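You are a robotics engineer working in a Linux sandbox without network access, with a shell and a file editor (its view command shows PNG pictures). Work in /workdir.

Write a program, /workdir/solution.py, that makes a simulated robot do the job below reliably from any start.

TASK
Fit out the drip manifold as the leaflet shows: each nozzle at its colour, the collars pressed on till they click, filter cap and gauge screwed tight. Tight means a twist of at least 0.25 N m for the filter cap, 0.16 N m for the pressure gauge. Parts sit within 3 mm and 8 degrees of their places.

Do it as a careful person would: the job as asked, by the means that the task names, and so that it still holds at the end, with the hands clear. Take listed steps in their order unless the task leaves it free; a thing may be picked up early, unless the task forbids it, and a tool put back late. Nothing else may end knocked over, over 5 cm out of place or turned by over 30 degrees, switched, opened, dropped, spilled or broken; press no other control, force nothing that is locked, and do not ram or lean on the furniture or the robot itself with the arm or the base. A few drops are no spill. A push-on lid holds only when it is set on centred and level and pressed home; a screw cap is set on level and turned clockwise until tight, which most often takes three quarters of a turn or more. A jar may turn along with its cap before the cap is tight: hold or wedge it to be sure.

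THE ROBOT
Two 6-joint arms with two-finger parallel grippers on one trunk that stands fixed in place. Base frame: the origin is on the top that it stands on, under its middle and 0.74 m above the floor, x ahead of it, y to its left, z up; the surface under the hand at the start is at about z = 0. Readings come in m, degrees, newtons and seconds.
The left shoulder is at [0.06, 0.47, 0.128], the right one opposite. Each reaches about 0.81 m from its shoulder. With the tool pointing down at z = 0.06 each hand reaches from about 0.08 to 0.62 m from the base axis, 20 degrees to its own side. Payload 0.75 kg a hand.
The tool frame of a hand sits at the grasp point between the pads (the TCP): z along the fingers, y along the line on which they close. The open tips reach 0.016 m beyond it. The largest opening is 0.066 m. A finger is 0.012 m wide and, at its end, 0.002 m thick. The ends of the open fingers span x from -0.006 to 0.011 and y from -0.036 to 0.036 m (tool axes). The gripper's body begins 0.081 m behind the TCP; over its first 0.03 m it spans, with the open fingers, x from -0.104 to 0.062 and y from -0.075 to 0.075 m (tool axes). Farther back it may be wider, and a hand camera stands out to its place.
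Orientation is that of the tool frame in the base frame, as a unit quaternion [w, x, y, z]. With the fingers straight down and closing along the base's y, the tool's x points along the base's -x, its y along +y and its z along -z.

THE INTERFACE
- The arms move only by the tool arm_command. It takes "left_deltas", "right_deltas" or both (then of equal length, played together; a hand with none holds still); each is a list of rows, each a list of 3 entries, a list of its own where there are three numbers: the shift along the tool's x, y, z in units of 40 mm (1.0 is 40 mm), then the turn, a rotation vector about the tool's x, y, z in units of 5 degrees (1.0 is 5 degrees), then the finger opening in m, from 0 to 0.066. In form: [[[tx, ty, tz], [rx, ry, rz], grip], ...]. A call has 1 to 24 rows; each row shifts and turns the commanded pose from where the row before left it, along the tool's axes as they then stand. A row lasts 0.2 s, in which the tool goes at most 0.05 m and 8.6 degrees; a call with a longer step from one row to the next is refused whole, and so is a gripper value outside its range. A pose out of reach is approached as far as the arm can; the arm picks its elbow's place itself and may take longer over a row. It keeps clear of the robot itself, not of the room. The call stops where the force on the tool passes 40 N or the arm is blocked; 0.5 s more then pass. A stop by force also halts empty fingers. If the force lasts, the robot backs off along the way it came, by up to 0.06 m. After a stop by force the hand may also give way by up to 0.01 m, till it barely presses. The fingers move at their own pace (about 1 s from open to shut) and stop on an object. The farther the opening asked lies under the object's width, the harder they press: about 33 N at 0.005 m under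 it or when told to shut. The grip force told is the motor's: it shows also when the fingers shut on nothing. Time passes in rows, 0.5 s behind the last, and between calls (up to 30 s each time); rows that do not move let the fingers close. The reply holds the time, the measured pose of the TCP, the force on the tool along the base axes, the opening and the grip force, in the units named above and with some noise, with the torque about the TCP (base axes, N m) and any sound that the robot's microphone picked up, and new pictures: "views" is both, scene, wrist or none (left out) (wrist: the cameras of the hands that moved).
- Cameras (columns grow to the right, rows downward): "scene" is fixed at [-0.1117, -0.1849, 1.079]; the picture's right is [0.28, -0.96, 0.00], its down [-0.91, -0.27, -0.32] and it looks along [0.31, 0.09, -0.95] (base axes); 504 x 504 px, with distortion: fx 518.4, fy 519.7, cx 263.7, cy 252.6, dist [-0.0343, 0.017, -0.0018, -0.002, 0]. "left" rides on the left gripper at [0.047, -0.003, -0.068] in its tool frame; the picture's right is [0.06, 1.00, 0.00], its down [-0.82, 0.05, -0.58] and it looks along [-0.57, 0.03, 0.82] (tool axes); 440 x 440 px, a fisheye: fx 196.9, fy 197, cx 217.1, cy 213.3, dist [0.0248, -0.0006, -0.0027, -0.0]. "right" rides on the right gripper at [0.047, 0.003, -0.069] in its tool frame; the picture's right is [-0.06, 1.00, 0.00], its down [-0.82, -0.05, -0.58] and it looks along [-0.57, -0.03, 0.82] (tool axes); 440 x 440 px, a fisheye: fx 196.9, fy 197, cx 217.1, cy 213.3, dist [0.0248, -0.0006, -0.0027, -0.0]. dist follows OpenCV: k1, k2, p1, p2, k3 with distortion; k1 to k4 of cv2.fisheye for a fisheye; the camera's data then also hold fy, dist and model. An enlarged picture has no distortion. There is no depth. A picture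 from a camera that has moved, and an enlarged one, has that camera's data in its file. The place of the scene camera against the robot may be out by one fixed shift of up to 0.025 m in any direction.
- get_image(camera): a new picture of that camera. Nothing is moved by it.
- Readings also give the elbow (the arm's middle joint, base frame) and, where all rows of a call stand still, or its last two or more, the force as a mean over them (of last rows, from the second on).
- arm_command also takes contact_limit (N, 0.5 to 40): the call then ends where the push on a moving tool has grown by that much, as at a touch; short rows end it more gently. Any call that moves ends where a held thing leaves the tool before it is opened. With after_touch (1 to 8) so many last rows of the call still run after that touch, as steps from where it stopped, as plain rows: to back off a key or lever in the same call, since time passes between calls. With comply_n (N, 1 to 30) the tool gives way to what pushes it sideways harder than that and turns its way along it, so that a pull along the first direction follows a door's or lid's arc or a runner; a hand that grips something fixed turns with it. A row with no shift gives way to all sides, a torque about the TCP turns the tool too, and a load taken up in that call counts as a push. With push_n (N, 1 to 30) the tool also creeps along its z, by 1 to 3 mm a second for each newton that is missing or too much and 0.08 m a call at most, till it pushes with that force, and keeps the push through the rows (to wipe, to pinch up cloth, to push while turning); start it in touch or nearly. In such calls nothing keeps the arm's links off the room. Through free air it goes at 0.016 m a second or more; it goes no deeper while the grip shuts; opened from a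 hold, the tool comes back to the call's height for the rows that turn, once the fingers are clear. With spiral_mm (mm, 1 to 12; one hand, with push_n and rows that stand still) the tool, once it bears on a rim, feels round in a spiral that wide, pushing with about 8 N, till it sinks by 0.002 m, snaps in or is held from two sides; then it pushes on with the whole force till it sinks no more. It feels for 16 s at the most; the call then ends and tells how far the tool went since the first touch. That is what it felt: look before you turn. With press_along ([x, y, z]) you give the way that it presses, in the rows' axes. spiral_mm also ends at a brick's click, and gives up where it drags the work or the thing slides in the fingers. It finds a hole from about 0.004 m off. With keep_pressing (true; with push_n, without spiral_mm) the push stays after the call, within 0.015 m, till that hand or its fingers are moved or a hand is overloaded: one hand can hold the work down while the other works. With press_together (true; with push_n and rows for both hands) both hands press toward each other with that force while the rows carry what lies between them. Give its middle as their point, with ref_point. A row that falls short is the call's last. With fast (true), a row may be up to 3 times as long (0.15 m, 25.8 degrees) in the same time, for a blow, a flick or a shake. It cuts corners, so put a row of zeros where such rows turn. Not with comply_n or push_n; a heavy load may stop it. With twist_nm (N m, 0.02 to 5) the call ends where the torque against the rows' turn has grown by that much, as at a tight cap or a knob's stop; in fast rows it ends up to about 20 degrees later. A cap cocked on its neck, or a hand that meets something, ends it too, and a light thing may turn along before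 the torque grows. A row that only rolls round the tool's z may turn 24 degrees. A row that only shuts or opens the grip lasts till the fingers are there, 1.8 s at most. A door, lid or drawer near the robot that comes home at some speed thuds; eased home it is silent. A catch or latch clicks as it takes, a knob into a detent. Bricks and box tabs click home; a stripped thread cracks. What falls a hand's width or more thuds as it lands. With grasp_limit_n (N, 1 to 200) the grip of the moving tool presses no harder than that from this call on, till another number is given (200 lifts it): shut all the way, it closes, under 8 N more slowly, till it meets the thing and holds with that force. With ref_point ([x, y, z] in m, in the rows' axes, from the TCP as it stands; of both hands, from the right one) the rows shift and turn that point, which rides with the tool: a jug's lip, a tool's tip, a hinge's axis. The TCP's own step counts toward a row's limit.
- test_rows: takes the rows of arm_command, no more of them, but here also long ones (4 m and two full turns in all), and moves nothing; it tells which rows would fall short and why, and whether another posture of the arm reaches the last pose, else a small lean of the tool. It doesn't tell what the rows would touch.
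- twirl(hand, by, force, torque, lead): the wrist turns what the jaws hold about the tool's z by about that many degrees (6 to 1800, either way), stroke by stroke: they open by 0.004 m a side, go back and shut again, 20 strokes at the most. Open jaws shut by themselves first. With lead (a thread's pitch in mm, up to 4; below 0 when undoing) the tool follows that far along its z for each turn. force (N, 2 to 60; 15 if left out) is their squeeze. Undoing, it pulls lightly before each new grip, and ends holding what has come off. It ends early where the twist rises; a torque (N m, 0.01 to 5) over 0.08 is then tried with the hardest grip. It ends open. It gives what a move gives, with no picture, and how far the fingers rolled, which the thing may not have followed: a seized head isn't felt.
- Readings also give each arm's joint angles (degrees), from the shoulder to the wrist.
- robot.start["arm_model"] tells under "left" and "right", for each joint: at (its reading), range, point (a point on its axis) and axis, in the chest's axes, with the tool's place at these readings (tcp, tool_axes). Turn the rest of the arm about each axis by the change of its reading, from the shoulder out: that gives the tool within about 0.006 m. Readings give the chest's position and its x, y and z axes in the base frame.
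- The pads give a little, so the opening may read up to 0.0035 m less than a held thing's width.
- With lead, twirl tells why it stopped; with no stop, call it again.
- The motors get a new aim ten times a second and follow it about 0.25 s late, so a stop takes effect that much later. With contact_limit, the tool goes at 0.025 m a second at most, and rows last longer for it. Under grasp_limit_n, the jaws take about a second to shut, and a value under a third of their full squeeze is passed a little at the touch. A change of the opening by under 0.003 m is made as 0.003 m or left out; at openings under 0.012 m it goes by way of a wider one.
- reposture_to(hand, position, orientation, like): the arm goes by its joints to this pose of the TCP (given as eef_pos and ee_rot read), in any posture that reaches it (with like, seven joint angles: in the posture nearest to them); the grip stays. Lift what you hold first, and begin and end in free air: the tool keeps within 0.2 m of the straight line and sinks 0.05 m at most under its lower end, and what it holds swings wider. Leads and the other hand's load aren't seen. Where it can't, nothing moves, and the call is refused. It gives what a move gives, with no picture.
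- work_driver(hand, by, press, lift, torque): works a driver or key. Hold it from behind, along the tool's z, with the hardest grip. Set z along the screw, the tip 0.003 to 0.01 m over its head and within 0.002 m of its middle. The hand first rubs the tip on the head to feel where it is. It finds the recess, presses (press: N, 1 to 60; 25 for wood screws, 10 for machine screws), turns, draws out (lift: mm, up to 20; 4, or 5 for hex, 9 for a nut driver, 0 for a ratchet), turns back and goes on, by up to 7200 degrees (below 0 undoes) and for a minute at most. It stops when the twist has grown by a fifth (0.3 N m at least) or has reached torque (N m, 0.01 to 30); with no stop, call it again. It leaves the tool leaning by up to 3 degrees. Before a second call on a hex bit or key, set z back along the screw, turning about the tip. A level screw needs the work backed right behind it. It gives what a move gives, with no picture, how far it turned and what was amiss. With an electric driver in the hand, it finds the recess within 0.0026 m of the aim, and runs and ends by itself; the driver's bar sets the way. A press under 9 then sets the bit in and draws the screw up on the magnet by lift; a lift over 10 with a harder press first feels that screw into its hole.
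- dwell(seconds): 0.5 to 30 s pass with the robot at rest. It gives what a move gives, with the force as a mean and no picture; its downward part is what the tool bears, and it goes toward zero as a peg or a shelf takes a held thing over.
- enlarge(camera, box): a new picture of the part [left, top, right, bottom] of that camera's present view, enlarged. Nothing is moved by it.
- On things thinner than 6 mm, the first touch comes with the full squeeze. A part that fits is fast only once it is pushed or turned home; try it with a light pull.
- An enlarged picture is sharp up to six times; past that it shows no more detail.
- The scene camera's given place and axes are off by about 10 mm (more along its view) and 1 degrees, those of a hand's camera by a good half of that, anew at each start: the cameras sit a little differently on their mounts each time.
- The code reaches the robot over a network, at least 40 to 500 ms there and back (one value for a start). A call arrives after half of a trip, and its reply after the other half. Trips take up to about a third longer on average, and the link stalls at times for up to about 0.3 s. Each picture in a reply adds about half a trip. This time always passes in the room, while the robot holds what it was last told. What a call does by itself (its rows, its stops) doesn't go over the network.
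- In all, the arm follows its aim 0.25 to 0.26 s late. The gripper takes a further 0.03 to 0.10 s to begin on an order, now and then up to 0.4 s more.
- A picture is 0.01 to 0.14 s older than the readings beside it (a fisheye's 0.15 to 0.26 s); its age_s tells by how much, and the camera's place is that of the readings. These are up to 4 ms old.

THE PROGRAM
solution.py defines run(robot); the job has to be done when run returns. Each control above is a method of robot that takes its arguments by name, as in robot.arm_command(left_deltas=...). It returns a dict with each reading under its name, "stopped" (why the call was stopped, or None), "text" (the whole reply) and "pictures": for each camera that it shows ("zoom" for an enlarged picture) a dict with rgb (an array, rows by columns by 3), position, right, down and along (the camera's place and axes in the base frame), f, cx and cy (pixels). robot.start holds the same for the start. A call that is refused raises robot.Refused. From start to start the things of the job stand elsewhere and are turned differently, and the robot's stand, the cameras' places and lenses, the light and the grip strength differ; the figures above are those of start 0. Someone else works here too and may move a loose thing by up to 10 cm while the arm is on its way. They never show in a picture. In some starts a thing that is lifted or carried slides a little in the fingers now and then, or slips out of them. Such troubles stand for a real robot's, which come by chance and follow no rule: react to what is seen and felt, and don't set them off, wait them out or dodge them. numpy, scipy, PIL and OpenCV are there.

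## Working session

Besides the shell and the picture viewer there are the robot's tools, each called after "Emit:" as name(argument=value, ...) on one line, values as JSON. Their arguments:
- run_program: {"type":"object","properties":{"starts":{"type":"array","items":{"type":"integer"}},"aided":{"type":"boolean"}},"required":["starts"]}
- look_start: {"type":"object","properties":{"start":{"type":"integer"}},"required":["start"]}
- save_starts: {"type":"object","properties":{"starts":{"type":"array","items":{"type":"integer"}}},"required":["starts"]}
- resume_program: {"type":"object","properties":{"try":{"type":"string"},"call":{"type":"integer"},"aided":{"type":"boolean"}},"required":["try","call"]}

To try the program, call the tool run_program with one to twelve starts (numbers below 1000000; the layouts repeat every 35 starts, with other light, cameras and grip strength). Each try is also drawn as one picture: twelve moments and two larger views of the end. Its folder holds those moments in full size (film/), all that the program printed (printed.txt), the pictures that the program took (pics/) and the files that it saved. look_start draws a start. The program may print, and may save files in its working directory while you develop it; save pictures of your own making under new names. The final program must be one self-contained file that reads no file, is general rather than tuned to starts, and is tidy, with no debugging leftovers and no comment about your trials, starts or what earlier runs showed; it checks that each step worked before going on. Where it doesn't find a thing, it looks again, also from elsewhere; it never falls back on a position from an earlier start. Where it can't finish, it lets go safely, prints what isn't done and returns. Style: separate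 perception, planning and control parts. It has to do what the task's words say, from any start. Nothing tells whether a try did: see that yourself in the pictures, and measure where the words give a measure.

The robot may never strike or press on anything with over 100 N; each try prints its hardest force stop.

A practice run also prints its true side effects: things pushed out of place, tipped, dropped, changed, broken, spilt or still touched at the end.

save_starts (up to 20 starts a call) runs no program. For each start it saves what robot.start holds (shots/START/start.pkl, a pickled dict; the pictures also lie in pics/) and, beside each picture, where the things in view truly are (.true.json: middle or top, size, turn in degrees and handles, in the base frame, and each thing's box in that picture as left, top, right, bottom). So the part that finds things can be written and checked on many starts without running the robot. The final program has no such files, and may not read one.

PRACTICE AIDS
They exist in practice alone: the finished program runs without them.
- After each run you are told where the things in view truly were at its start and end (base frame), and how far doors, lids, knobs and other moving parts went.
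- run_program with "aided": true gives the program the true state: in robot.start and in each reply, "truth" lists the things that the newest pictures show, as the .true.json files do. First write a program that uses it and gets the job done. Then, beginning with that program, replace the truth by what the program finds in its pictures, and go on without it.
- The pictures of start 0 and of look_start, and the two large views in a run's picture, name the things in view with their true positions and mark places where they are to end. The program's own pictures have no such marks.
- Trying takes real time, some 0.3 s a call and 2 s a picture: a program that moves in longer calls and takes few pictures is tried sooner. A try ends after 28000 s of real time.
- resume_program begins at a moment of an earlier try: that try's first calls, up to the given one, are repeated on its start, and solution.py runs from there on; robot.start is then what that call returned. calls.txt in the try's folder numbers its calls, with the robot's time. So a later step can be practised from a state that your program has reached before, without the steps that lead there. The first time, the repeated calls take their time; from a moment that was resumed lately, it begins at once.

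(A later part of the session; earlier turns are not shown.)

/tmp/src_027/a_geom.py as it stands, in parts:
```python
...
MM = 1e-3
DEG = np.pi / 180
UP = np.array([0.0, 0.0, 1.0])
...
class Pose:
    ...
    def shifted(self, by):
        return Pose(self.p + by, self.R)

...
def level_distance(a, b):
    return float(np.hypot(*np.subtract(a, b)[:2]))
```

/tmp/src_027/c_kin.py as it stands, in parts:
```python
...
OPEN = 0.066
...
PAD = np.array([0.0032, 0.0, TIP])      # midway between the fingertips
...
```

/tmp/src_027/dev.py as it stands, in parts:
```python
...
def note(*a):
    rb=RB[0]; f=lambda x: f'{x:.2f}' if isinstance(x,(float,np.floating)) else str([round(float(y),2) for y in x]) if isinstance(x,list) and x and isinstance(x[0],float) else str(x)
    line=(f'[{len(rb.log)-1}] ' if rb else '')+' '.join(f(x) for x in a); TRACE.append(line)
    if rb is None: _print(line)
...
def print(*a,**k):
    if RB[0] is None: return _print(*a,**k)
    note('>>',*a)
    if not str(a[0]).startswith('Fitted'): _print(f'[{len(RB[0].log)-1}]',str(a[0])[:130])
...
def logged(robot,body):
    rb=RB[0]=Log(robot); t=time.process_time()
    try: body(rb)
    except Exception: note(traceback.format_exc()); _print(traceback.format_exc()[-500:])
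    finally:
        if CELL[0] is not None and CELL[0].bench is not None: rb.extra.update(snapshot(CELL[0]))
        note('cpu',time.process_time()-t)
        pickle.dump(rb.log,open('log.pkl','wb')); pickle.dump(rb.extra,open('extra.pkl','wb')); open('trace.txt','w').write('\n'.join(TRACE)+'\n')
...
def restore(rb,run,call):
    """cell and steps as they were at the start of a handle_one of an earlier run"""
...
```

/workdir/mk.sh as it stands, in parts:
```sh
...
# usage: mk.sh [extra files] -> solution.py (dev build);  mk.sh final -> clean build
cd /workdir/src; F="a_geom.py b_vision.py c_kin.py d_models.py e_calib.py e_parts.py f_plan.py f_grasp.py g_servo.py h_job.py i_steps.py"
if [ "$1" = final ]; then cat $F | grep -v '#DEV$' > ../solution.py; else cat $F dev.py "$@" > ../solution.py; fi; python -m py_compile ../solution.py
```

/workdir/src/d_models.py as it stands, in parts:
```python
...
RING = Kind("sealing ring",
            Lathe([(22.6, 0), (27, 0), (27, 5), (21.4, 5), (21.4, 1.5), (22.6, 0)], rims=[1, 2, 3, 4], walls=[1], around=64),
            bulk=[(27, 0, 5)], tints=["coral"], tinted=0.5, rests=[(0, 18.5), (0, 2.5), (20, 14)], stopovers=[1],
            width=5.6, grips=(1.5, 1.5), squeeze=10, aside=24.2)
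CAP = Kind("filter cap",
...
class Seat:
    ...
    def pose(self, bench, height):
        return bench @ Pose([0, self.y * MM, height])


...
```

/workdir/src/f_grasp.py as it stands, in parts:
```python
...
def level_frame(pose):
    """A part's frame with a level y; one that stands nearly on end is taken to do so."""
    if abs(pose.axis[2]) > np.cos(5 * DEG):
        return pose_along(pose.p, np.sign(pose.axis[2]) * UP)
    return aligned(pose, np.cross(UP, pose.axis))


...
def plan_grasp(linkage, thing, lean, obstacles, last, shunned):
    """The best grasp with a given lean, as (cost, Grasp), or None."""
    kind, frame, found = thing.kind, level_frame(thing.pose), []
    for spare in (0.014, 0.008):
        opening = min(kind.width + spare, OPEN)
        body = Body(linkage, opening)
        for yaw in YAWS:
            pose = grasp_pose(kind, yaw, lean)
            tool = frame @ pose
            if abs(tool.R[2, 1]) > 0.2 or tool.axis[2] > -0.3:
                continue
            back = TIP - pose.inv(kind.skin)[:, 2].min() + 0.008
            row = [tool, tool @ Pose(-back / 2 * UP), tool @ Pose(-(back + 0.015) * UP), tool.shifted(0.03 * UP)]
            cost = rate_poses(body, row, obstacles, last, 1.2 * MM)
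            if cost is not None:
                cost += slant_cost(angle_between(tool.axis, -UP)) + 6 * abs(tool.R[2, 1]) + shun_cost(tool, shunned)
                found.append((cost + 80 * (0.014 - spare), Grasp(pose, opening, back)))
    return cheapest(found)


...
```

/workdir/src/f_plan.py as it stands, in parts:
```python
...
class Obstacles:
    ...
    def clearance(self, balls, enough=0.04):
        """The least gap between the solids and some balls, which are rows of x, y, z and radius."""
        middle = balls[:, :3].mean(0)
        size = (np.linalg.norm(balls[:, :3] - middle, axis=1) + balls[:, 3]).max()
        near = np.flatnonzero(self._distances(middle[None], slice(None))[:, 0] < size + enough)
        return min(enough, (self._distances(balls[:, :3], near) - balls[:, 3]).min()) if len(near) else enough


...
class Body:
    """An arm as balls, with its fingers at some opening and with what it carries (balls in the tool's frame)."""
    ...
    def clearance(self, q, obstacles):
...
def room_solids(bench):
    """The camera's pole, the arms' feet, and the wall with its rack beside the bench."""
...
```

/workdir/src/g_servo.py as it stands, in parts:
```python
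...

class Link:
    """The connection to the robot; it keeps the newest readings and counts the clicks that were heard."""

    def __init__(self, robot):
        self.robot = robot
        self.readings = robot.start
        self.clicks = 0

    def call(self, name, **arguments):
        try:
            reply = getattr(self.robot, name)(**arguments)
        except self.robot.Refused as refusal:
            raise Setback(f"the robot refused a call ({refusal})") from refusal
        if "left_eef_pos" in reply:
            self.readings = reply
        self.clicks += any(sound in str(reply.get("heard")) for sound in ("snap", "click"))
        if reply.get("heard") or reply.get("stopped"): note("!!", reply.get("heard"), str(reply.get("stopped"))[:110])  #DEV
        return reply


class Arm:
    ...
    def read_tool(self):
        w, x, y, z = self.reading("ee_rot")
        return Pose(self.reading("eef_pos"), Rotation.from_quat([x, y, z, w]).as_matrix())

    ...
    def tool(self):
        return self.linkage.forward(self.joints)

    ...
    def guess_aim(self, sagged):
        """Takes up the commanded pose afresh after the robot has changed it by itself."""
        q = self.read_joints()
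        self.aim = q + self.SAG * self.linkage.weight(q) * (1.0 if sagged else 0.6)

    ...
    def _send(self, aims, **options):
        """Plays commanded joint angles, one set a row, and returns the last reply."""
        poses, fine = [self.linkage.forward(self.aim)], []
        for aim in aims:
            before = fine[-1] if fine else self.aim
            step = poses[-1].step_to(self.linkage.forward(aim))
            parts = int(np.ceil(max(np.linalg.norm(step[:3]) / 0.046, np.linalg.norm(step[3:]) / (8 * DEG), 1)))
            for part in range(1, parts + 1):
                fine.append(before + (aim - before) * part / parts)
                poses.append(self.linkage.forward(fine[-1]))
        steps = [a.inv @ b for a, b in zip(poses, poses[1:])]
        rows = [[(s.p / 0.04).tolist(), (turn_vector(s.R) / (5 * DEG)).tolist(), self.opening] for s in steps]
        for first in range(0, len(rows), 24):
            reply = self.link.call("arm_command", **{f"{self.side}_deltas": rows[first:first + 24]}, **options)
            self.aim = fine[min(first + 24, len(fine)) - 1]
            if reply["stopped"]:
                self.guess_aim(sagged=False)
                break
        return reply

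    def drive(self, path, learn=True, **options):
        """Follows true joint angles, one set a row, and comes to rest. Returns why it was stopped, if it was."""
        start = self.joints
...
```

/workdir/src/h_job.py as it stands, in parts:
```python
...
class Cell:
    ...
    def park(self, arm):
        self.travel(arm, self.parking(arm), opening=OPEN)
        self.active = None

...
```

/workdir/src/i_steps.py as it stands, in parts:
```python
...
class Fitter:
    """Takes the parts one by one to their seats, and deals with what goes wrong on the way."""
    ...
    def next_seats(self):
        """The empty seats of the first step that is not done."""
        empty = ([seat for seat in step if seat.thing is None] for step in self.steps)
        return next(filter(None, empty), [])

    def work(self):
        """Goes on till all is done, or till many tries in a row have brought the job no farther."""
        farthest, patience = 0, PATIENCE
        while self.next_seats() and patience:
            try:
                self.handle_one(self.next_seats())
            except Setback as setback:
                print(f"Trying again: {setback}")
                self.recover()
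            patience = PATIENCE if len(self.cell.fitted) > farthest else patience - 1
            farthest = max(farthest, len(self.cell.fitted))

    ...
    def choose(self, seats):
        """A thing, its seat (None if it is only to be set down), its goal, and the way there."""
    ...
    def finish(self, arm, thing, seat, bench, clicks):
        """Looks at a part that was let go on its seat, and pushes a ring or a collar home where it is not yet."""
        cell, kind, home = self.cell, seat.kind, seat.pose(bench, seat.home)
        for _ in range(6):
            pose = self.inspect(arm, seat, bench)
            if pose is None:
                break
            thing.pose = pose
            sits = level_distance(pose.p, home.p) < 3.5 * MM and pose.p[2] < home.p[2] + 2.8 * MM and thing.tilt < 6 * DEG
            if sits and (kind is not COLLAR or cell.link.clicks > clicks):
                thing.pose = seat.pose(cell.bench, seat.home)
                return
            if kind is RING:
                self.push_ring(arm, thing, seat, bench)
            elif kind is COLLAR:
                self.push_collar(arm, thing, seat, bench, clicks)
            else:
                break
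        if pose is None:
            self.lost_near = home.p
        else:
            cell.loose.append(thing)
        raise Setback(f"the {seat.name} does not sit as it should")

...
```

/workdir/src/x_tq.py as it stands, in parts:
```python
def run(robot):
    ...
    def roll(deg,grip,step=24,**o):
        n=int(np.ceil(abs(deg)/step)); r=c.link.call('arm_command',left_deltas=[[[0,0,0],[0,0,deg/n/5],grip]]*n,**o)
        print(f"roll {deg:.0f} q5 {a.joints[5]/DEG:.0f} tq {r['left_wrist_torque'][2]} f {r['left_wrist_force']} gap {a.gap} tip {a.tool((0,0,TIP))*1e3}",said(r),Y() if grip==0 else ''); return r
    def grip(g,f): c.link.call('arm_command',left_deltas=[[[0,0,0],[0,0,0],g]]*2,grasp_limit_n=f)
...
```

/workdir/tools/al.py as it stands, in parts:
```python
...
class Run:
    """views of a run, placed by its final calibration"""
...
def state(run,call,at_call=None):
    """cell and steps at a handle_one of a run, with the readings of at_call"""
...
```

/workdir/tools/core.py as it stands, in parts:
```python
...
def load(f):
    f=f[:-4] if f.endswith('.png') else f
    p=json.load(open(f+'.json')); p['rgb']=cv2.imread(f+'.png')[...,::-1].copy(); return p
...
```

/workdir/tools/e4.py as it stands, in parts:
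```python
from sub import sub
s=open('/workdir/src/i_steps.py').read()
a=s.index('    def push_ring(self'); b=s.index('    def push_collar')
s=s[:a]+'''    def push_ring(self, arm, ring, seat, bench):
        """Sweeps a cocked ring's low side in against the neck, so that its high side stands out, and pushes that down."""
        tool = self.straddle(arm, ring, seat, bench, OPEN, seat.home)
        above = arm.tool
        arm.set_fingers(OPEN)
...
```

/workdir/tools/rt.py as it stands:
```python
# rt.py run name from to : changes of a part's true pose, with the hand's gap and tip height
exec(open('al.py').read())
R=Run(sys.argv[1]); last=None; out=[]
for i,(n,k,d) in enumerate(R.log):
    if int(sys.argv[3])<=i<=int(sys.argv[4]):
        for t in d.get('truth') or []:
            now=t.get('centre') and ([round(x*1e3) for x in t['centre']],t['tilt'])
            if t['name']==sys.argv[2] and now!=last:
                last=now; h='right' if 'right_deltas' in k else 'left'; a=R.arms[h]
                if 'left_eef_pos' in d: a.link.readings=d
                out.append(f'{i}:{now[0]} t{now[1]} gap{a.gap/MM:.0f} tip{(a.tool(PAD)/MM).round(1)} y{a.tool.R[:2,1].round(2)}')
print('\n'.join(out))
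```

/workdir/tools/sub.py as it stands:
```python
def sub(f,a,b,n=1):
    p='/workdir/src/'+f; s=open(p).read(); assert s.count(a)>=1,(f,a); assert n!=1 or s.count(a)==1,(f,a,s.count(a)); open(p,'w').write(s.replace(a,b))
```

```bash
cd /workdir; cut -c1-180 runs/030_start13/trace.txt; cd tools;  python rt.py 030_start13 "sealing ring" 0 127
```

```text
[2] on seat 0.68 133 [ -0.47  -2.13   8.74  18.86  18.11 -79.31]
[9] swept 54.00 [-0.71 -0.39  0.33]
[11] swept 51.20 [ 0.45 -0.1  -2.27]
[22] sink 16.8(1.6,0) 13.6(0.6,1) 10.2(0.3,1) 6.1(0.6,0) 1.1(0.9,1) -0.5(0.7,-0)
[23] press 5 [-0.8  2.6  4.5] [305.52 165.27  79.64]
[27] on seat 0.67 83 [ 0.21  2.54 -2.57 -0.29 -0.29 -0.  ]
[27] 0 ([0.31, 0.161, 0.088], 25) 0.01
[27] 9 ([0.31, 0.163, 0.088], 24) 0.05
[27] 11 ([0.31, 0.165, 0.086], 19) 0.05
[27] 12 ([0.31, 0.166, 0.078], 0) 0.06
[27] cpu 1.83
0:[310, 161, 88] t25 gap9 tip[329.8 170.  141.4] y[-0.99 -0.17]
9:[310, 163, 88] t24 gap54 tip[306.7 165.4  76. ] y[0.02 1.  ]
11:[310, 165, 86] t19 gap51 tip[305.5 165.1  78.6] y[0.02 1.  ]
12:[310, 166, 78] t0 gap58 tip[305.8 165.2  78.9] y[0.02 1.  ]
```

```bash
cd /workdir/tools; python - <<'EOF'
from sub import sub
sub('i_steps.py','level_distance(pose.p, home.p) < 3.5 * MM and','level_distance(pose.p, home.p) < 4.5 * MM and')
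EOF
grep -n "^\[1[0-5][0-9]\]" ../runs/027_start11/trace.txt | cut -c1-170 | head -40
cat > u8.py <<'EOF'
exec(open('al.py').read())
R=Run('027_start11'); ks=sorted(R.extra['states']); print(ks[:12])
for call in ks[4:8]:
    R,c,steps=state('027_start11',call); F=Fitter(c,steps)
    print(call,[(t.middle/MM,t.tilt/DEG) for t in c.loose if t.kind is RING])
    try:
        t=time.time(); th,seat,goal,(cost,gr,arm)=F.choose(steps[1]); print(' ok',seat and seat.name,cost,arm.side,gr.opening,time.time()-t)
    except Exception as e: print(' ',e)
EOF
python u8.py
```

```text
36:[100] pick miss [ 0.69 -0.66  0.46] [84. 23. 90.  0. 67. 54.]
37:[102] gap 29.80 13.0
38:[105] held 0.82 144 [-0.4  -0.01  1.08  0.11  0.03  0.  ]
39:[105] bench 0.87 362 [-0.74  1.26  0.13]
40:[119] sink 42.2(0.8,0) 38.3(0.9,-1) 34.4(0.5,-0) 31.3(1.0,-0) 25.1(0.6,0) 19.0(1.2,0) 13.4(0.9,0) 7.4(0.8,-0) 2.5(1.2,-0) 1.3(0.9,-0) 0.7(1.0,-0)
41:[122] on seat 0.72 140 [ 0.2  -0.73  0.05 -0.22  0.33 -0.  ]
42:[122] >> Fitted: filter screen
43:[122] == sealing ring left [355.01 320.82  17.76] 0.25 lean 0.00
44:[124] recognise sealing ring 0.71 151 0.87 [355.28 321.29  17.08] 0.12
45:[128] pick miss [ 0.47 -0.41  0.97] [ 28.  10. 117.  -0.  53.  59.]
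46:[130] gap 4.10 11.2
47:[132] !! None stopped in row 13 (left hand): the held thing left the tool; the commanded pose is now the measured one
48:[132] >> Trying again: stopped in row 13 (left hand): the held thing left the tool; the commanded pose is now the measured one
49:[138] recognise sealing ring 0.35 74 0.12 [ 297.56 -122.3    30.09] 24.17
50:[139] recognise sealing ring 0.29 146 0.14 [268.89 -73.42  13.79] 22.73
51:[140] recognise sealing ring 0.66 195 1.00 [448.36 128.14   1.18] 0.23
52:[140] >> Trying again: no way was found to take a sealing ring to its seat
53:[141] >> Trying again: no way was found to take a sealing ring to its seat
54:[142] >> Trying again: no way was found to take a sealing ring to its seat
55:[142] >> Trying again: no way was found to take a sealing ring to its seat
56:[142] >> Trying again: no way was found to take a sealing ring to its seat
57:[142] >> Trying again: no way was found to take a sealing ring to its seat
58:[142] >> Trying again: no way was found to take a sealing ring to its seat
59:[142] >> Trying again: no way was found to take a sealing ring to its seat
60:[142] >> Trying again: no way was found to take a sealing ring to its seat
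61:[142] >> Trying again: no way was found to take a sealing ring to its seat
62:[142] >> Trying again: no way was found to take a sealing ring to its seat
63:[143] >> Not done: sealing ring, filter cap, pressure gauge, green nozzle at outlet 1, red nozzle at outlet 2, red nozzle at outlet 3, yellow nozzle at outlet 4, green
64:[143] cpu 115.40
[93, 94, 122, 135, 141, 142]
141 [(array([448.36, 128.14,   1.18]), 0.2279506013418234)]
  no way was found to take a sealing ring to its seat
142 [(array([448.36, 128.14,   1.18]), 0.2279506013418234)]
  no way was found to take a sealing ring to its seat
```

```bash
cd /workdir/tools; python - <<'EOF'
from sub import sub
sub('d_models.py','grips=(1.5, 1.5), squeeze=10','grips=(1.8, 1.8), squeeze=10')
sub('f_grasp.py','''    kind, frame, found = thing.kind, level_frame(thing.pose), []
''','''    kind, frame, found = thing.kind, level_frame(thing.pose), []
    frame = frame.shifted(max(0, -frame(kind.skin)[:, 2].min()) * UP)           # no part lies below the table's top
''')
EOF
python u8.py; cd ..; cat > src/x_t.py <<'EOF'


def _t(rb):
    cell,steps=restore(rb,'027_start11',141)
    F=Fitter(cell,steps[:3]); F.work(); cell.park(cell.active)
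    print([s.name for s in F.next_seats()])
def run(robot): logged(robot,_t)
EOF
./mk.sh x_t.py
```

```text
[93, 94, 122, 135, 141, 142]
141 [(array([448.36, 128.14,   1.18]), 0.2279506013418234)]
 ok sealing ring 2.596821029762039 left 0.0196 0.4082658290863037
142 [(array([448.36, 128.14,   1.18]), 0.2279506013418234)]
 ok sealing ring 2.656779426431571 left 0.0196 0.4100208282470703
```

Emit:
resume_program(try="027_start11", call=141, aided=true)

```text
start 11: the program ran to its end; ended at 476 s after 97 calls; force stops 0; side effects: none; picture: runs/031_start11/film.png
truly, at the start (base frame, m): green nozzle middle [0.307, -0.398, 0.029], turned -97.0 degrees; red nozzle middle [0.136, -0.265, 0.026], turned 60.0 degrees; red nozzle middle [0.362, -0.362, 0.029], turned -97.0 degrees; yellow nozzle middle [0.246, -0.476, 0.026], turned -55.0 degrees; green nozzle middle [0.357, -0.403, 0.029], turned -97.0 degrees; yellow nozzle middle [0.398, -0.549, 0.026], turned -18.0 degrees; filter screen middle [0.11, 0.024, 0.031], turned -108.0 degrees; sealing ring middle [0.36, 0.322, 0.019], turned -75.0 degrees; lock collar middle [0.395, -0.067, 0.008], turned 23.0 degrees; lock collar middle [0.401, -0.213, 0.008], turned -165.0 degrees; lock collar middle [0.439, -0.293, 0.008], turned 12.0 degrees; lock collar middle [0.574, -0.36, 0.008], turned 82.0 degrees; lock collar middle [0.446, -0.382, 0.008], turned -86.0 degrees; lock collar middle [0.435, -0.479, 0.008], turned 92.0 degrees; filter cap middle [0.139, 0.331, 0.024], turned -4.0 degrees; pressure gauge middle [0.462, 0.198, 0.017], turned 43.0 degrees
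truly, at the end (base frame, m): green nozzle middle [0.307, -0.398, 0.029], turned -97.0 degrees; red nozzle middle [0.136, -0.265, 0.026], turned 60.0 degrees; red nozzle middle [0.362, -0.362, 0.029], turned -97.0 degrees; yellow nozzle middle [0.246, -0.476, 0.026], turned -55.0 degrees; green nozzle middle [0.357, -0.403, 0.029], turned -97.0 degrees; yellow nozzle middle [0.398, -0.549, 0.026], turned -18.0 degrees; filter screen middle [0.311, 0.115, 0.085], turned -80.0 degrees; sealing ring middle [0.31, 0.114, 0.078], turned -100.0 degrees; lock collar middle [0.395, -0.067, 0.008], turned 23.0 degrees; lock collar middle [0.401, -0.213, 0.008], turned -165.0 degrees; lock collar middle [0.439, -0.293, 0.008], turned 12.0 degrees; lock collar middle [0.574, -0.36, 0.008], turned 82.0 degrees; lock collar middle [0.446, -0.382, 0.008], turned -86.0 degrees; lock collar middle [0.435, -0.479, 0.008], turned 92.0 degrees; filter cap middle [0.31, 0.115, 0.104], turned 36.0 degrees; pressure gauge middle [0.462, 0.198, 0.017], turned 43.0 degrees
[34] Trying again: the fingers do not get round the filter cap
[97] []
```

```bash
cd /workdir; cut -c1-180 runs/031_start11/trace.txt
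```

```text
[1] == sealing ring left [448.36 128.14   1.18] 0.23 lean 0.00
[3] recognise sealing ring 0.65 151 1.00 [448.9  126.96   0.97] 0.17
[10] pick miss [ 0.02 -1.64 -0.41] [44. 41. 68. -1. 73.  4.]
[12] gap 4.80 11.0
[15] held 0.69 110 [ 1.52 -0.18 -0.5  -0.72  0.49 -0.02]
[15] bench 0.83 156 [-0.45  1.08 -0.1 ]
[22] sink 14.4(0.3,-1) 10.9(0.2,-1) 7.2(0.6,-1) 4.2(0.7,-1) 1.1(0.2,-1) 0.3(0.3,-1)
[25] on seat 0.84 80 [ 0.19 -1.05 -1.35 -0.6  -0.55 -0.  ]
[25] >> Fitted: sealing ring
[25] == filter cap left [135.27 329.74  26.09] 0.02 lean 0.00
[27] recognise filter cap 0.87 119 0.64 [135.62 330.98  23.74] 0.19
[33] pick miss [  0.12  -1.17 -14.47] [ 61. -29. 152.   0.  58.  30.]
[34] >> Trying again: the fingers do not get round the filter cap
[35] == filter cap left [135.62 330.98  23.74] 0.19 lean 0.00
[37] recognise filter cap 0.91 120 0.61 [135.87 330.67  23.88] 0.28
[42] pick miss [0.09 0.04 0.18] [ 61. -27. 154.  -0.  53. -30.]
[44] gap 53.00 18.9
[47] held 0.93 96 [ 0.51  0.14  0.04 -0.12 -0.14 -0.  ]
[47] bench 0.78 131 [-0.37  1.17  0.76]
[53] sink 5.6(0.6,-0) 0.3(0.7,-0)
[54] press 4 [-1.7  0.6 10.5] [305.96 115.1   88.85]
[56] stroke 158.16 [ 0.1  -0.16  0.08] [-1.8  1.1 -3.1] [ -0.14  -0.09 110.78]
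[64] stroke 456.02 [-0.04 -0.12  0.07] [ 0.2 -2.1 -0.6] [ -0.22   0.07 111.07]
[70] stroke 754.69 [ 0.02 -0.14  0.02] [ 0.9 -1.1  1.2] [ -0.19  -0.06 109.27]
[78] stroke 1052.73 [0.25 0.02 0.06] [ 1.9 -3.7  0.8] [  0.27  -0.44 107.57]
[84] !! None stopped in row 7 (left hand): the torque grew by the amount asked; the commanded pose is now the measured one
[84] stroke 1093.42 [ 0.09  0.06 -0.18] [ 1.9 -3.5  0.9] [  0.04  -0.38 105.65]
[93] tighten [0.   0.47]
[96] on seat 0.84 111 [-0.65 -0.64 -1.22 -0.34  0.54  0.  ]
[96] >> Fitted: filter cap
[97] >> []
[97] cpu 4.63
```

```bash
cd /workdir/tools; python - <<'EOF'
exec(open('al.py').read())
R=Run('031_start11'); a=R.arms['left']
for i in range(28,35):
    n,k,d=R.log[i]; a.link.readings=d; print(i,len(k.get('left_deltas',[])),(a.tool(PAD)/MM).round(1),d['left_wrist_force'],d['left_joint angles'],d['text'][:d['text'].index('clock')][:260].replace('\n',' '))
EOF
```

```text
28 7 [133.  331.8  55.9] [0.6, -1.3, 0.5] [60.2, -32.1, 0.0, 150.1, 2.6, 60.8, 35.9] 
29 5 [132.5 332.6  56.2] [0.7, -1.4, -1.4] [60.2, -32.2, 0.0, 150.1, 2.6, 61.0, 35.8] 
30 11 [133.5 332.6  38.4] [-0.2, -0.1, 1.7] [59.9, -29.7, 0.0, 152.5, 2.6, 55.8, 35.2] 
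31 10 [133.5 332.7  38.3] [0.9, -0.3, 1.4] [59.9, -29.7, 0.0, 152.5, 2.6, 55.8, 35.2] 
32 10 [132.4 333.4  39.6] [0.0, 0.6, 1.0] [60.0, -29.9, 0.0, 152.4, 2.6, 56.5, 35.0] 
33 11 [132.8 333.8  38.2] [-0.2, -0.1, -0.4] [59.9, -29.4, 0.0, 152.3, 2.6, 56.5, 34.5] 
34 9 [132.1 334.8  69.1] [-0.5, -0.8, 0.0] [59.7, -33.9, 0.0, 148.3, 2.7, 65.0, 35.1] 
```

```bash
cd /workdir/tools; python - <<'EOF'
exec(open('al.py').read())
R=Run('031_start11'); a=R.arms['left']
n,k,d=R.log[31]; print([x for x in d if x not in('truth',)]); print(d['text'][:200]); t=d['text']; print(t[t.index('chest axes'):][:700])
for i in (30,41,42):
    n,k,d=R.log[i]; a.link.readings=d; T=a.read_tool(); b=Body(a.linkage,OPEN); hand=np.c_[a.tool(b.hand[:,:3]),b.hand[:,3]]
    print(i,T.p/MM,T.R[:2,0],d['left_joint angles'],b.own_shoulder.clearance(hand,1)/MM,Obstacles(room_solids(None)).clearance(hand,1)/MM)
EOF
```

```text
['stopped', 'text', 'clock', 'left_eef_pos', 'left_ee_rot', 'left_wrist_force', 'left_wrist_torque', 'left_finger_gap', 'left_gripper_force', 'left_joint angles', 'left_elbow', 'left hand out of reach, approached as far as the arm can', 'right_eef_pos', 'right_ee_rot', 'right_wrist_force', 'right_wrist_torque', 'right_finger_gap', 'right_gripper_force', 'right_joint angles', 'right_elbow', "left joints allow a turn about the tool's z of", 'chest position', 'chest axes', 'pictures']
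clock: 343.0
left_eef_pos: [0.1339, 0.328, 0.0561]
left_ee_rot: [-0.005, 0.201, 0.979, -0.022]
left_wrist_force: [0.9, -0.3, 1.4]
left_wrist_torque: [0.06, 0.03, -0.04]
left_finger_gap: 0.0658
left_gr
chest axes: [[1.0, 0.0, 0.0], [0.0, 1.0, 0.0], [0.0, 0.0, 1.0]]
30 [133.9 327.9  56.2] [-0.92  0.39] [59.9, -29.7, 0.0, 152.5, 2.6, 55.8, 35.2] 7.37710633391378 36.76755337839432
41 [133.5 327.4  45.6] [-0.12  0.99] [60.4, -27.7, 0.0, 153.6, 2.4, 52.9, -24.4] 7.388531026879516 30.599250705564994
42 [133.8 327.6  41.5] [-0.11  0.99] [60.2, -26.9, 0.0, 154.1, 2.5, 51.6, -24.8] 7.520548125050874 28.322822755190074
```

```bash
cd /workdir/tools; python - <<'EOF'
import pickle,glob,collections
for d in sorted(glob.glob('/workdir/runs/02[2-9]_*')+glob.glob('/workdir/runs/03*')):
    L=pickle.load(open(d+'/log.pkl','rb')); out=[]
    for i,(n,k,x) in enumerate(L):
        for key in x:
            if 'reach' in key or 'short' in key or 'clear' in key:
                h=key.split()[0]; out.append((i,key[:30],str(x[key])[:150] if not out else str(x[key])[:40],[round(v) for v in x.get(h+'_joint angles',[])]))
    print(d[-11:],len(out)); [print('   ',o) for o in out[:4]]
EOF
```

```text
/022_start2 0
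/022_start3 1
    (149, 'left hand out of reach, approa', "row 6 (row 6: the arm would meet the robot's body; short by 0.003 m and 0.0 degrees)", [64, -26, 0, 151, -2, 56, 124])
/023_start0 0
/023_start1 0
023_start14 0
/023_start7 0
/024_start0 0
/025_start0 0
/026_start0 0
027_start10 0
027_start11 0
027_start13 0
027_start16 0
/027_start4 0
/027_start8 0
028_start13 0
029_start13 0
030_start13 0
031_start11 2
    (30, 'left hand out of reach, approa', "row 5 (row 5: the arm would meet the robot's body; short by 0.004 m and 0.0 degrees)", [60, -30, 0, 152, 3, 56, 35])
    (31, 'left hand out of reach, approa', 'row 1 (row 1: the arm would meet the rob', [60, -30, 0, 152, 3, 56, 35])
```

```bash
cd /workdir/tools; python - <<'EOF'
from sub import sub
sub('g_servo.py','''                self.guess_aim(sagged=False)
                break
        return reply
''','''                self.guess_aim(sagged=False)
                break
            if "out of reach" in reply["text"]:
                self.guess_aim(sagged=True)
        return reply
''')
sub('g_servo.py','''        if reply.get("heard") or reply.get("stopped"): note(''','''        if "out of reach" in reply["text"]: note("!! short", [v for k, v in reply.items() if "out of reach" in k][0][:90])  #DEV
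        if reply.get("heard") or reply.get("stopped"): note(''')
sub('g_servo.py','''class Link:
''','''TROUBLE = (Setback, ValueError, ArithmeticError, cv2.error)         # the last three come from fits that break down


class Link:
''')
sub('i_steps.py','''            except Setback as setback:
                print(f"Trying again: {setback}")
''','''            except TROUBLE as setback:
                if not isinstance(setback, Setback): note(traceback.format_exc())  #DEV
                print(f"Trying again: {setback}")
''')
sub('i_steps.py','''    except Setback as setback:
        print(f"Giving up: {setback}")
''','''    except TROUBLE as setback:
        if not isinstance(setback, Setback): note(traceback.format_exc())  #DEV
        print(f"Giving up: {setback}")
''')
EOF
cd ..; ./mk.sh; rm -rf /tmp/src_032; cp -r src /tmp/src_032
```

```text
(no output)
```

Emit:
run_program(starts=[5,6,9,12,15,17], aided=true)

```text
start 5: the program ran to its end; ended at 2227 s after 845 calls; force stops 0; side effects: drip hood on the floor; picture: runs/032_start5/film.png
truly, at the start (base frame, m): green nozzle middle [0.084, -0.336, 0.026], turned 5.0 degrees; red nozzle middle [0.161, -0.22, 0.026], turned 39.0 degrees; red nozzle middle [0.345, -0.313, 0.029], turned -90.0 degrees; yellow nozzle middle [0.205, -0.419, 0.026], turned 17.0 degrees; green nozzle middle [0.345, -0.355, 0.029], turned -90.0 degrees; yellow nozzle middle [0.393, -0.51, 0.026], turned 144.0 degrees; filter screen middle [0.216, -0.008, 0.031], turned -16.0 degrees; sealing ring middle [0.286, 0.362, 0.019], turned -52.0 degrees; lock collar middle [0.411, -0.081, 0.008], turned -148.0 degrees; lock collar middle [0.397, -0.161, 0.008], turned 106.0 degrees; lock collar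 middle [0.403, -0.222, 0.008], turned 76.0 degrees; lock collar middle [0.492, -0.272, 0.008], turned -55.0 degrees; lock collar middle [0.47, -0.214, 0.008], turned -98.0 degrees; lock collar middle [0.439, -0.417, 0.008], turned -87.0 degrees; filter cap middle [0.122, 0.309, 0.024], turned -120.0 degrees; pressure gauge middle [0.422, 0.15, 0.017], turned 168.0 degrees
truly, at the end (base frame, m): green nozzle middle [0.084, -0.336, 0.026], turned 5.0 degrees; red nozzle middle [0.161, -0.22, 0.026], turned 39.0 degrees; red nozzle middle [0.345, -0.313, 0.029], turned -90.0 degrees; yellow nozzle middle [0.205, -0.419, 0.026], turned 17.0 degrees; green nozzle middle [0.345, -0.355, 0.029], turned -90.0 degrees; yellow nozzle middle [0.393, -0.51, 0.026], turned 144.0 degrees; filter screen middle [0.31, 0.165, 0.085], turned -46.0 degrees; sealing ring middle [0.309, 0.165, 0.078], turned -93.0 degrees; lock collar middle [0.411, -0.081, 0.008], turned -148.0 degrees; lock collar middle [0.397, -0.161, 0.008], turned 106.0 degrees; lock collar middle [0.403, -0.222, 0.008], turned 76.0 degrees; lock collar middle [0.492, -0.272, 0.008], turned -55.0 degrees; lock collar middle [0.47, -0.214, 0.008], turned -98.0 degrees; lock collar middle [0.439, -0.417, 0.008], turned -87.0 degrees; filter cap middle [-1.165, -0.206, -0.713], turned -74.0 degrees; pressure gauge middle [0.422, 0.15, 0.017], turned 168.0 degrees
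[196] Trying again: the filter cap has left the fingers
[261] Trying again: no part was found for the filter cap
[319] Trying again: no part was found for the filter cap
[378] Trying again: no part was found for the filter cap
[436] Trying again: no part was found for the filter cap
[494] Trying again: no part was found for the filter cap
[552] Trying again: no part was found for the filter cap
[610] Trying again: no part was found for the filter cap
[668] Trying again: no part was found for the filter cap
[726] Trying again: no part was found for the filter cap
[784] Trying again: no part was found for the filter cap
[842] Trying again: no part was found for the filter cap
[845] Not done: filter cap, pressure gauge, green nozzle at outlet 1, red nozzle at outlet 2, red nozzle at outlet 3, yellow nozzle at o

start 6: the program ran to its end; ended at 1481 s after 607 calls; force stops 0; side effects: none; picture: runs/032_start6/film.png
truly, at the start (base frame, m): green nozzle middle [0.197, -0.311, 0.026], turned -150.0 degrees; red nozzle middle [0.154, -0.188, 0.026], turned 156.0 degrees; red nozzle middle [0.211, -0.178, 0.026], turned -15.0 degrees; yellow nozzle middle [0.273, -0.455, 0.026], turned 93.0 degrees; green nozzle middle [0.345, -0.355, 0.029], turned -90.0 degrees; yellow nozzle middle [0.194, -0.447, 0.026], turned -55.0 degrees; filter screen middle [0.225, 0.234, 0.031], turned 39.0 degrees; sealing ring middle [0.36, 0.376, 0.019], turned -122.0 degrees; lock collar middle [0.424, -0.081, 0.008], turned -114.0 degrees; lock collar middle [0.414, -0.184, 0.008], turned 71.0 degrees; lock collar middle [0.434, -0.288, 0.008], turned -60.0 degrees; lock collar middle [0.496, -0.378, 0.008], turned 59.0 degrees; lock collar middle [0.517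, -0.29, 0.008], turned -43.0 degrees; lock collar middle [0.399, -0.424, 0.008], turned -97.0 degrees; filter cap middle [0.07, 0.284, 0.024], turned 136.0 degrees; pressure gauge middle [0.47, 0.263, 0.017], turned -114.0 degrees
truly, at the end (base frame, m): green nozzle middle [0.31, 0.025, 0.087], turned 78.0 degrees; red nozzle middle [0.31, -0.068, 0.087], turned 146.0 degrees; red nozzle middle [0.31, -0.022, 0.087], turned -11.0 degrees; yellow nozzle middle [0.31, -0.205, 0.087], turned 134.0 degrees; green nozzle middle [0.31, -0.159, 0.087], turned -56.0 degrees; yellow nozzle middle [0.31, -0.113, 0.087], turned -25.0 degrees; filter screen middle [0.31, 0.165, 0.085], turned 39.0 degrees; sealing ring middle [0.311, 0.165, 0.078], turned -154.0 degrees; lock collar middle [0.31, 0.025, 0.073], turned 155.0 degrees; lock collar middle [0.31, -0.021, 0.073], turned 88.0 degrees; lock collar middle [0.31, -0.067, 0.073], turned -30.0 degrees; lock collar middle [0.31, -0.159, 0.073], turned 106.0 degrees; lock collar middle [0.31, -0.113, 0.073], turned -14.0 degrees; lock collar middle [0.31, -0.205, 0.073], turned -58.0 degrees; filter cap middle [0.31, 0.165, 0.104], turned 174.0 degrees; pressure gauge middle [0.31, 0.088, 0.083], turned 167.0 degrees
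[353] Trying again: the fingers do not get round the nozzle
[607] The manifold is fitted out.

start 9: the program ran to its end; ended at 1284 s after 571 calls; force stops 0; side effects: none; picture: runs/032_start9/film.png
truly, at the start (base frame, m): green nozzle middle [0.248, -0.342, 0.026], turned -78.0 degrees; red nozzle middle [0.299, -0.309, 0.029], turned -89.0 degrees; red nozzle middle [0.349, -0.308, 0.029], turned -89.0 degrees; yellow nozzle middle [0.172, -0.353, 0.026], turned -143.0 degrees; green nozzle middle [0.35, -0.35, 0.029], turned -89.0 degrees; yellow nozzle middle [0.45, -0.392, 0.026], turned 3.0 degrees; filter screen middle [0.417, 0.173, 0.031], turned -109.0 degrees; sealing ring middle [0.385, 0.368, 0.019], turned -92.0 degrees; lock collar middle [0.392, 0.043, 0.008], turned -62.0 degrees; lock collar middle [0.439, -0.055, 0.008], turned -7.0 degrees; lock collar middle [0.445, -0.157, 0.008], turned -92.0 degrees; lock collar middle [0.437, -0.246, 0.008], turned -101.0 degrees; lock collar middle [0.459, -0.332, 0.008], turned 18.0 degrees; lock collar middle [0.445, -0.441, 0.008], turned 81.0 degrees; filter cap middle [0.229, 0.31, 0.024], turned -115.0 degrees; pressure gauge middle [0.545, 0.306, 0.017], turned -41.0 degrees
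truly, at the end (base frame, m): green nozzle middle [0.31, 0.024, 0.087], turned 101.0 degrees; red nozzle middle [0.31, -0.067, 0.087], turned -65.0 degrees; red nozzle middle [0.31, -0.021, 0.087], turned -56.0 degrees; yellow nozzle middle [0.31, -0.113, 0.087], turned -132.0 degrees; green nozzle middle [0.31, -0.159, 0.087], turned -54.0 degrees; yellow nozzle middle [0.31, -0.205, 0.087], turned 46.0 degrees; filter screen middle [0.31, 0.165, 0.085], turned -120.0 degrees; sealing ring middle [0.311, 0.165, 0.078], turned -126.0 degrees; lock collar middle [0.31, 0.025, 0.073], turned -58.0 degrees; lock collar middle [0.31, -0.021, 0.073], turned 5.0 degrees; lock collar middle [0.31, -0.067, 0.073], turned -73.0 degrees; lock collar middle [0.31, -0.113, 0.073], turned -68.0 degrees; lock collar middle [0.31, -0.159, 0.073], turned 47.0 degrees; lock collar middle [0.31, -0.205, 0.073], turned 126.0 degrees; filter cap middle [0.31, 0.165, 0.104], turned -125.0 degrees; pressure gauge middle [0.31, 0.088, 0.083], turned -75.0 degrees
[571] The manifold is fitted out.

start 12: the program ran to its end; ended at 1301 s after 660 calls; force stops 0; side effects: none; picture: runs/032_start12/film.png
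truly, at the start (base frame, m): green nozzle middle [0.14, -0.27, 0.026], turned -113.0 degrees; red nozzle middle [0.184, -0.146, 0.026], turned -26.0 degrees; red nozzle middle [0.367, -0.304, 0.029], turned -95.0 degrees; yellow nozzle middle [0.236, -0.447, 0.026], turned 107.0 degrees; green nozzle middle [0.363, -0.345, 0.029], turned -95.0 degrees; yellow nozzle middle [0.37, -0.442, 0.026], turned -101.0 degrees; filter screen middle [0.394, 0.021, 0.031], turned 133.0 degrees; sealing ring middle [0.369, 0.403, 0.019], turned -78.0 degrees; lock collar middle [0.407, -0.061, 0.008], turned -103.0 degrees; lock collar middle [0.399, -0.171, 0.008], turned 5.0 degrees; lock collar middle [0.422, -0.28, 0.008], turned -100.0 degrees; lock collar middle [0.485, -0.211, 0.008], turned -47.0 degrees; lock collar middle [0.519, -0.308, 0.008], turned 156.0 degrees; lock collar middle [0.498, -0.378, 0.008], turned 127.0 degrees; filter cap middle [0.145, 0.245, 0.024], turned 109.0 degrees; pressure gauge middle [0.397, 0.176, 0.017], turned -10.0 degrees
truly, at the end (base frame, m): green nozzle middle [0.31, 0.025, 0.087], turned 26.0 degrees; red nozzle middle [0.31, -0.021, 0.087], turned -38.0 degrees; red nozzle middle [0.31, -0.067, 0.087], turned -59.0 degrees; yellow nozzle middle [0.31, -0.205, 0.087], turned 146.0 degrees; green nozzle middle [0.31, -0.159, 0.087], turned -62.0 degrees; yellow nozzle middle [0.31, -0.113, 0.087], turned -52.0 degrees; sealing ring middle [0.309, 0.165, 0.078], turned -121.0 degrees; lock collar middle [0.31, 0.025, 0.073], turned 32.0 degrees; lock collar middle [0.31, -0.021, 0.073], turned 2.0 degrees; lock collar middle [0.31, -0.205, 0.073], turned -88.0 degrees; lock collar middle [0.31, -0.067, 0.073], turned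 -17.0 degrees; lock collar middle [0.31, -0.113, 0.073], turned -158.0 degrees; lock collar middle [0.31, -0.159, 0.073], turned 170.0 degrees; filter cap middle [0.31, 0.165, 0.104], turned 127.0 degrees; pressure gauge middle [0.31, 0.088, 0.083], turned -24.0 degrees; parts board middle [0.376, 0.368, 0.009], turned -78.0 degrees
[600] Trying again: a lock collar is no longer where it was
[660] The manifold is fitted out.

start 15: the program ran to its end; ended at 1209 s after 573 calls; force stops 0; side effects: none; picture: runs/032_start15/film.png
truly, at the start (base frame, m): green nozzle middle [0.193, -0.346, 0.029], turned -56.0 degrees; red nozzle middle [0.119, -0.254, 0.008], turned 51.0 degrees; red nozzle middle [0.21, -0.283, 0.029], turned -56.0 degrees; yellow nozzle middle [0.216, -0.38, 0.029], turned -56.0 degrees; green nozzle middle [0.234, -0.318, 0.029], turned -56.0 degrees; yellow nozzle middle [0.258, -0.352, 0.029], turned -56.0 degrees; filter screen middle [0.149, 0.294, 0.031], turned 10.0 degrees; sealing ring middle [0.415, 0.332, 0.019], turned -87.0 degrees; lock collar middle [0.412, 0.01, 0.008], turned 171.0 degrees; lock collar middle [0.401, -0.128, 0.008], turned -125.0 degrees; lock collar middle [0.418, -0.051, 0.008], turned 135.0 degrees; lock collar middle [0.474, -0.311, 0.008], turned -95.0 degrees; lock collar middle [0.535, -0.357, 0.008], turned -173.0 degrees; lock collar middle [0.487, -0.503, 0.008], turned -32.0 degrees; filter cap middle [0.468, 0.447, 0.024], turned -103.0 degrees; pressure gauge middle [0.537, 0.239, 0.017], turned 149.0 degrees
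truly, at the end (base frame, m): green nozzle middle [0.31, -0.16, 0.087], turned -56.0 degrees; red nozzle middle [0.31, -0.067, 0.087], turned -169.0 degrees; red nozzle middle [0.31, -0.022, 0.087], turned -124.0 degrees; yellow nozzle middle [0.31, -0.205, 0.087], turned -42.0 degrees; green nozzle middle [0.31, 0.025, 0.087], turned -169.0 degrees; yellow nozzle middle [0.31, -0.113, 0.087], turned -11.0 degrees; filter screen middle [0.31, 0.165, 0.085], turned 17.0 degrees; sealing ring middle [0.31, 0.165, 0.078], turned -130.0 degrees; lock collar middle [0.31, 0.025, 0.073], turned 179.0 degrees; lock collar middle [0.31, -0.067, 0.073], turned -124.0 degrees; lock collar middle [0.31, -0.021, 0.073], turned 146.0 degrees; lock collar middle [0.31, -0.113, 0.073], turned -69.0 degrees; lock collar middle [0.31, -0.159, 0.073], turned -135.0 degrees; lock collar middle [0.31, -0.205, 0.073], turned 16.0 degrees; filter cap middle [0.31, 0.165, 0.104], turned -154.0 degrees; pressure gauge middle [0.31, 0.088, 0.083], turned 68.0 degrees
[573] The manifold is fitted out.

start 17: the program ran to its end; ended at 497 s after 243 calls; force stops 0; side effects: none; picture: runs/032_start17/film.png
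truly, at the start (base frame, m): green nozzle middle [0.295, -0.355, 0.029], turned -90.0 degrees; red nozzle middle [0.123, -0.198, 0.026], turned 65.0 degrees; red nozzle middle [0.323, -0.268, 0.026], turned -72.0 degrees; yellow nozzle middle [0.192, -0.396, 0.026], turned 144.0 degrees; green nozzle middle [0.345, -0.355, 0.029], turned -90.0 degrees; yellow nozzle middle [0.269, -0.488, 0.026], turned 94.0 degrees; filter screen middle [0.118, 0.092, 0.031], turned -24.0 degrees; sealing ring middle [0.385, 0.385, 0.019], turned -71.0 degrees; lock collar middle [0.428, -0.041, 0.008], turned -72.0 degrees; lock collar middle [0.425, -0.14, 0.008], turned -77.0 degrees; lock collar middle [0.434, -0.226, 0.008], turned 103.0 degrees; lock collar middle [0.451, -0.307, 0.008], turned -94.0 degrees; lock collar middle [0.468, -0.388, 0.008], turned -174.0 degrees; lock collar middle [0.327, -0.541, 0.008], turned -74.0 degrees; filter cap middle [0.156, 0.238, 0.024], turned 172.0 degrees; pressure gauge middle [0.426, 0.143, 0.017], turned 154.0 degrees
truly, at the end (base frame, m): green nozzle middle [0.295, -0.355, 0.029], turned -90.0 degrees; red nozzle middle [0.123, -0.198, 0.026], turned 65.0 degrees; red nozzle middle [0.323, -0.268, 0.026], turned -72.0 degrees; yellow nozzle middle [0.192, -0.396, 0.026], turned 144.0 degrees; green nozzle middle [0.345, -0.355, 0.029], turned -90.0 degrees; yellow nozzle middle [0.269, -0.488, 0.026], turned 94.0 degrees; sealing ring middle [0.309, 0.165, 0.078], turned -114.0 degrees; lock collar middle [0.428, -0.041, 0.008], turned -72.0 degrees; lock collar middle [0.425, -0.14, 0.008], turned -77.0 degrees; lock collar middle [0.434, -0.226, 0.008], turned 103.0 degrees; lock collar middle [0.451, -0.307,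 0.008], turned -94.0 degrees; lock collar middle [0.468, -0.388, 0.008], turned -174.0 degrees; lock collar middle [0.327, -0.541, 0.008], turned -74.0 degrees; filter cap middle [0.31, 0.165, 0.104], turned 171.0 degrees; pressure gauge middle [0.371, 0.262, 0.017], turned 96.0 degrees; parts board middle [0.398, 0.352, 0.009], turned -70.0 degrees
[205] Trying again: a pressure gauge is no longer where it was
[220] Trying again: stopped in row 9 (left hand): the held thing left the tool; the commanded pose is now the measured one
[221] Letting go: the pressure gauge has left the fingers
[230] Trying again: a pressure gauge is no longer where it was
[235] Trying again: no way was found to take a pressure gauge to its seat
[236] Trying again: no way was found to take a pressure gauge to its seat
[237] Trying again: no way was found to take a pressure gauge to its seat
[238] Trying again: no way was found to take a pressure gauge to its seat
[239] Trying again: no way was found to take a pressure gauge to its seat
[240] Trying again: no way was found to take a pressure gauge to its seat
[241] Trying again: no way was found to take a pressure gauge to its seat
[242] Trying again: no way was found to take a pressure gauge to its seat
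[242] Trying again: no way was found to take a pressure gauge to its seat
[243] Not done: pressure gauge, green nozzle at outlet 1, red nozzle at outlet 2, red nozzle at outlet 3, yellow nozzle at outlet 4, gre
```

```bash
cd /workdir; awk -F'[][]' '$2>=160 && $2<=200' runs/032_start5/trace.txt | cut -c1-200; echo; awk -F'[][]' '$2>=198 && $2<=236' runs/032_start17/trace.txt | cut -c1-200; cd tools; python rt.py 032_start5 "filter cap" 150 200; python rt.py 032_start17 "pressure gauge" 195 243
```

```text
[166] sink 17.7(0.6,-0) 15.2(0.2,1) 12.8(0.1,0) 10.7(1.0,2) 8.0(0.7,2) 3.2(0.2,0) 1.4(0.1,1) 1.3(0.7,1) -0.1(0.1,-0)
[167] press 5 [-0.4 -0.5  1.9] [306.23 160.91  79.91]
[171] on seat 0.87 86 [ 0.25  0.2  -1.92  2.6  -1.62  0.  ]
[171] >> Fitted: sealing ring
[171] == filter cap left [118.55 304.08  24.17] 0.53 lean 0.00
[173] recognise filter cap 0.93 121 0.67 [118.17 307.06  23.99] 0.27
[176] pick miss [-1.16  0.43 -0.44] [ 71. -23. 151.  -0.  52. 132.]
[178] gap 53.10 18.5
[181] held 0.93 98 [-0.46  0.2   0.29 -0.04 -0.3   0.  ]
[181] bench 0.61 72 [1.51 0.07 0.17]
[189] sink 5.7(1.3,0) 2.7(0.6,4) 1.8(2.0,10)
[190] press 4 [-1.7  1.1  7.7] [307.59 159.02  91.11]
[192] stroke 286.73 [-0.03 -0.05  0.  ] [ 0.8  0.2 -0.2] [  0.02  -3.98 116.73]
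[193] !! thud, thud None
[194] !! thud, thud, thud None
[196] >> Trying again: the filter cap has left the fingers

[200] tighten [0.05 0.3  0.33 0.37 0.45 0.62]
[203] on seat 0.77 116 [-0.88  0.12 -0.31 -0.58  0.46 -0.  ]
[203] >> Fitted: filter cap
[203] == pressure gauge left [424.27 146.41  16.44] 0.00 lean 0.00
[205] recognise pressure gauge 0.27 174 0.33 [416.74 147.71  17.1 ] 65.28
[205] >> Trying again: a pressure gauge is no longer where it was
[209] recognise pressure gauge 0.55 150 0.84 [387.66 249.17  16.12] 62.38
[209] == None left [387.66 249.17  16.12] 62.38 lean 60.00
[212] recognise pressure gauge 0.78 177 0.69 [388.38 247.74  17.07] 60.81
[216] pick miss [-0.59  0.58  0.15] [ 32.  22.  97.   6.  67. -43.]
[218] gap 40.90 17.1
[220] !! thud stopped in row 9 (left hand): the held thing left the tool; the commanded pose is now the measured one
[220] >> Trying again: stopped in row 9 (left hand): the held thing left the tool; the commanded pose is now the measured one
[221] >> Letting go: the pressure gauge has left the fingers
[227] recognise pressure gauge 0.51 253 0.99 [368.99 390.05  20.82] 61.62
[228] recognise pressure gauge 0.53 253 0.99 [382.57 397.16  17.38] 61.60
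[228] == None left [382.57 397.16  17.38] 61.60 lean 36.00
[230] recognise pressure gauge 0.31 246 0.97 [367.17 408.66  18.86] 58.30
[230] >> Trying again: a pressure gauge is no longer where it was
[234] recognise pressure gauge 0.43 181 1.00 [371.57 391.89  23.46] 86.63
[235] recognise pressure gauge 0.97 76 0.60 [369.88 263.59  15.99] 179.78
[235] >> Trying again: no way was found to take a pressure gauge to its seat
[236] >> Trying again: no way was found to take a pressure gauge to its seat
150:[122, 309, 24] t0 gap54 tip[305.7 161.2  76.5] y[-0.76  0.65]
177:[123, 309, 24] t0 gap53 tip[117.7 304.2  24.3] y[-0.87  0.5 ]
179:[123, 311, 53] t0 gap53 tip[117.6 305.9  53.3] y[-0.87  0.5 ]
180:[309, 166, 166] t0 gap53 tip[304.2 159.8 166.9] y[-0.99  0.16]
182:[313, 163, 147] t0 gap53 tip[308.  157.8 148. ] y[-0.99  0.17]
183:[313, 164, 147] t0 gap53 tip[307.7 158.2 147.8] y[-0.99  0.17]
184:[311, 164, 147] t1 gap53 tip[306.2 158.  147.9] y[-0.99  0.17]
185:[312, 165, 122] t0 gap53 tip[306.8 158.9 122.7] y[-0.99  0.17]
186:[311, 164, 122] t0 gap53 tip[306.4 158.6 122.8] y[-0.99  0.17]
187:[313, 164, 119] t0 gap53 tip[307.8 157.8 119.9] y[-0.99  0.16]
188:[312, 164, 116] t0 gap53 tip[306.9 157.8 116.9] y[-0.99  0.17]
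189:[312, 163, 116] t1 gap53 tip[307.4 156.6 116. ] y[-0.98  0.18]
190:[312, 162, 116] t2 gap53 tip[307.1 156.  115.9] y[-0.98  0.18]
192:[311, 160, 117] t2 gap53 tip[309.8 156.2 116.9] y[-0.45 -0.89]
193:[-181, 222, 10] t41 gap63 tip[310.2 156.7 116.8] y[-0.46 -0.89]
194:[-1161, -223, -713] t90 gap63 tip[308.  156.1 116.7] y[-1.   -0.04]
195:[-1165, -206, -713] t90 gap63 tip[306.8 158.6 114.3] y[-1.   -0.04]
195:[426, 143, 17] t0 gap52 tip[309.3 163.8 104.1] y[-0.96 -0.28]
204:[390, 246, 18] t61 gap56 tip[422.5 147.3  58.7] y[-0.66  0.75]
217:[390, 246, 18] t60 gap41 tip[390.8 240.2  17.9] y[0.94 0.31]
219:[388, 247, 44] t61 gap41 tip[389.2 240.8  43.8] y[0.93 0.33]
220:[371, 262, 17] t180 gap13 tip[322.8 248.7 135.6] y[0.84 0.53]
```

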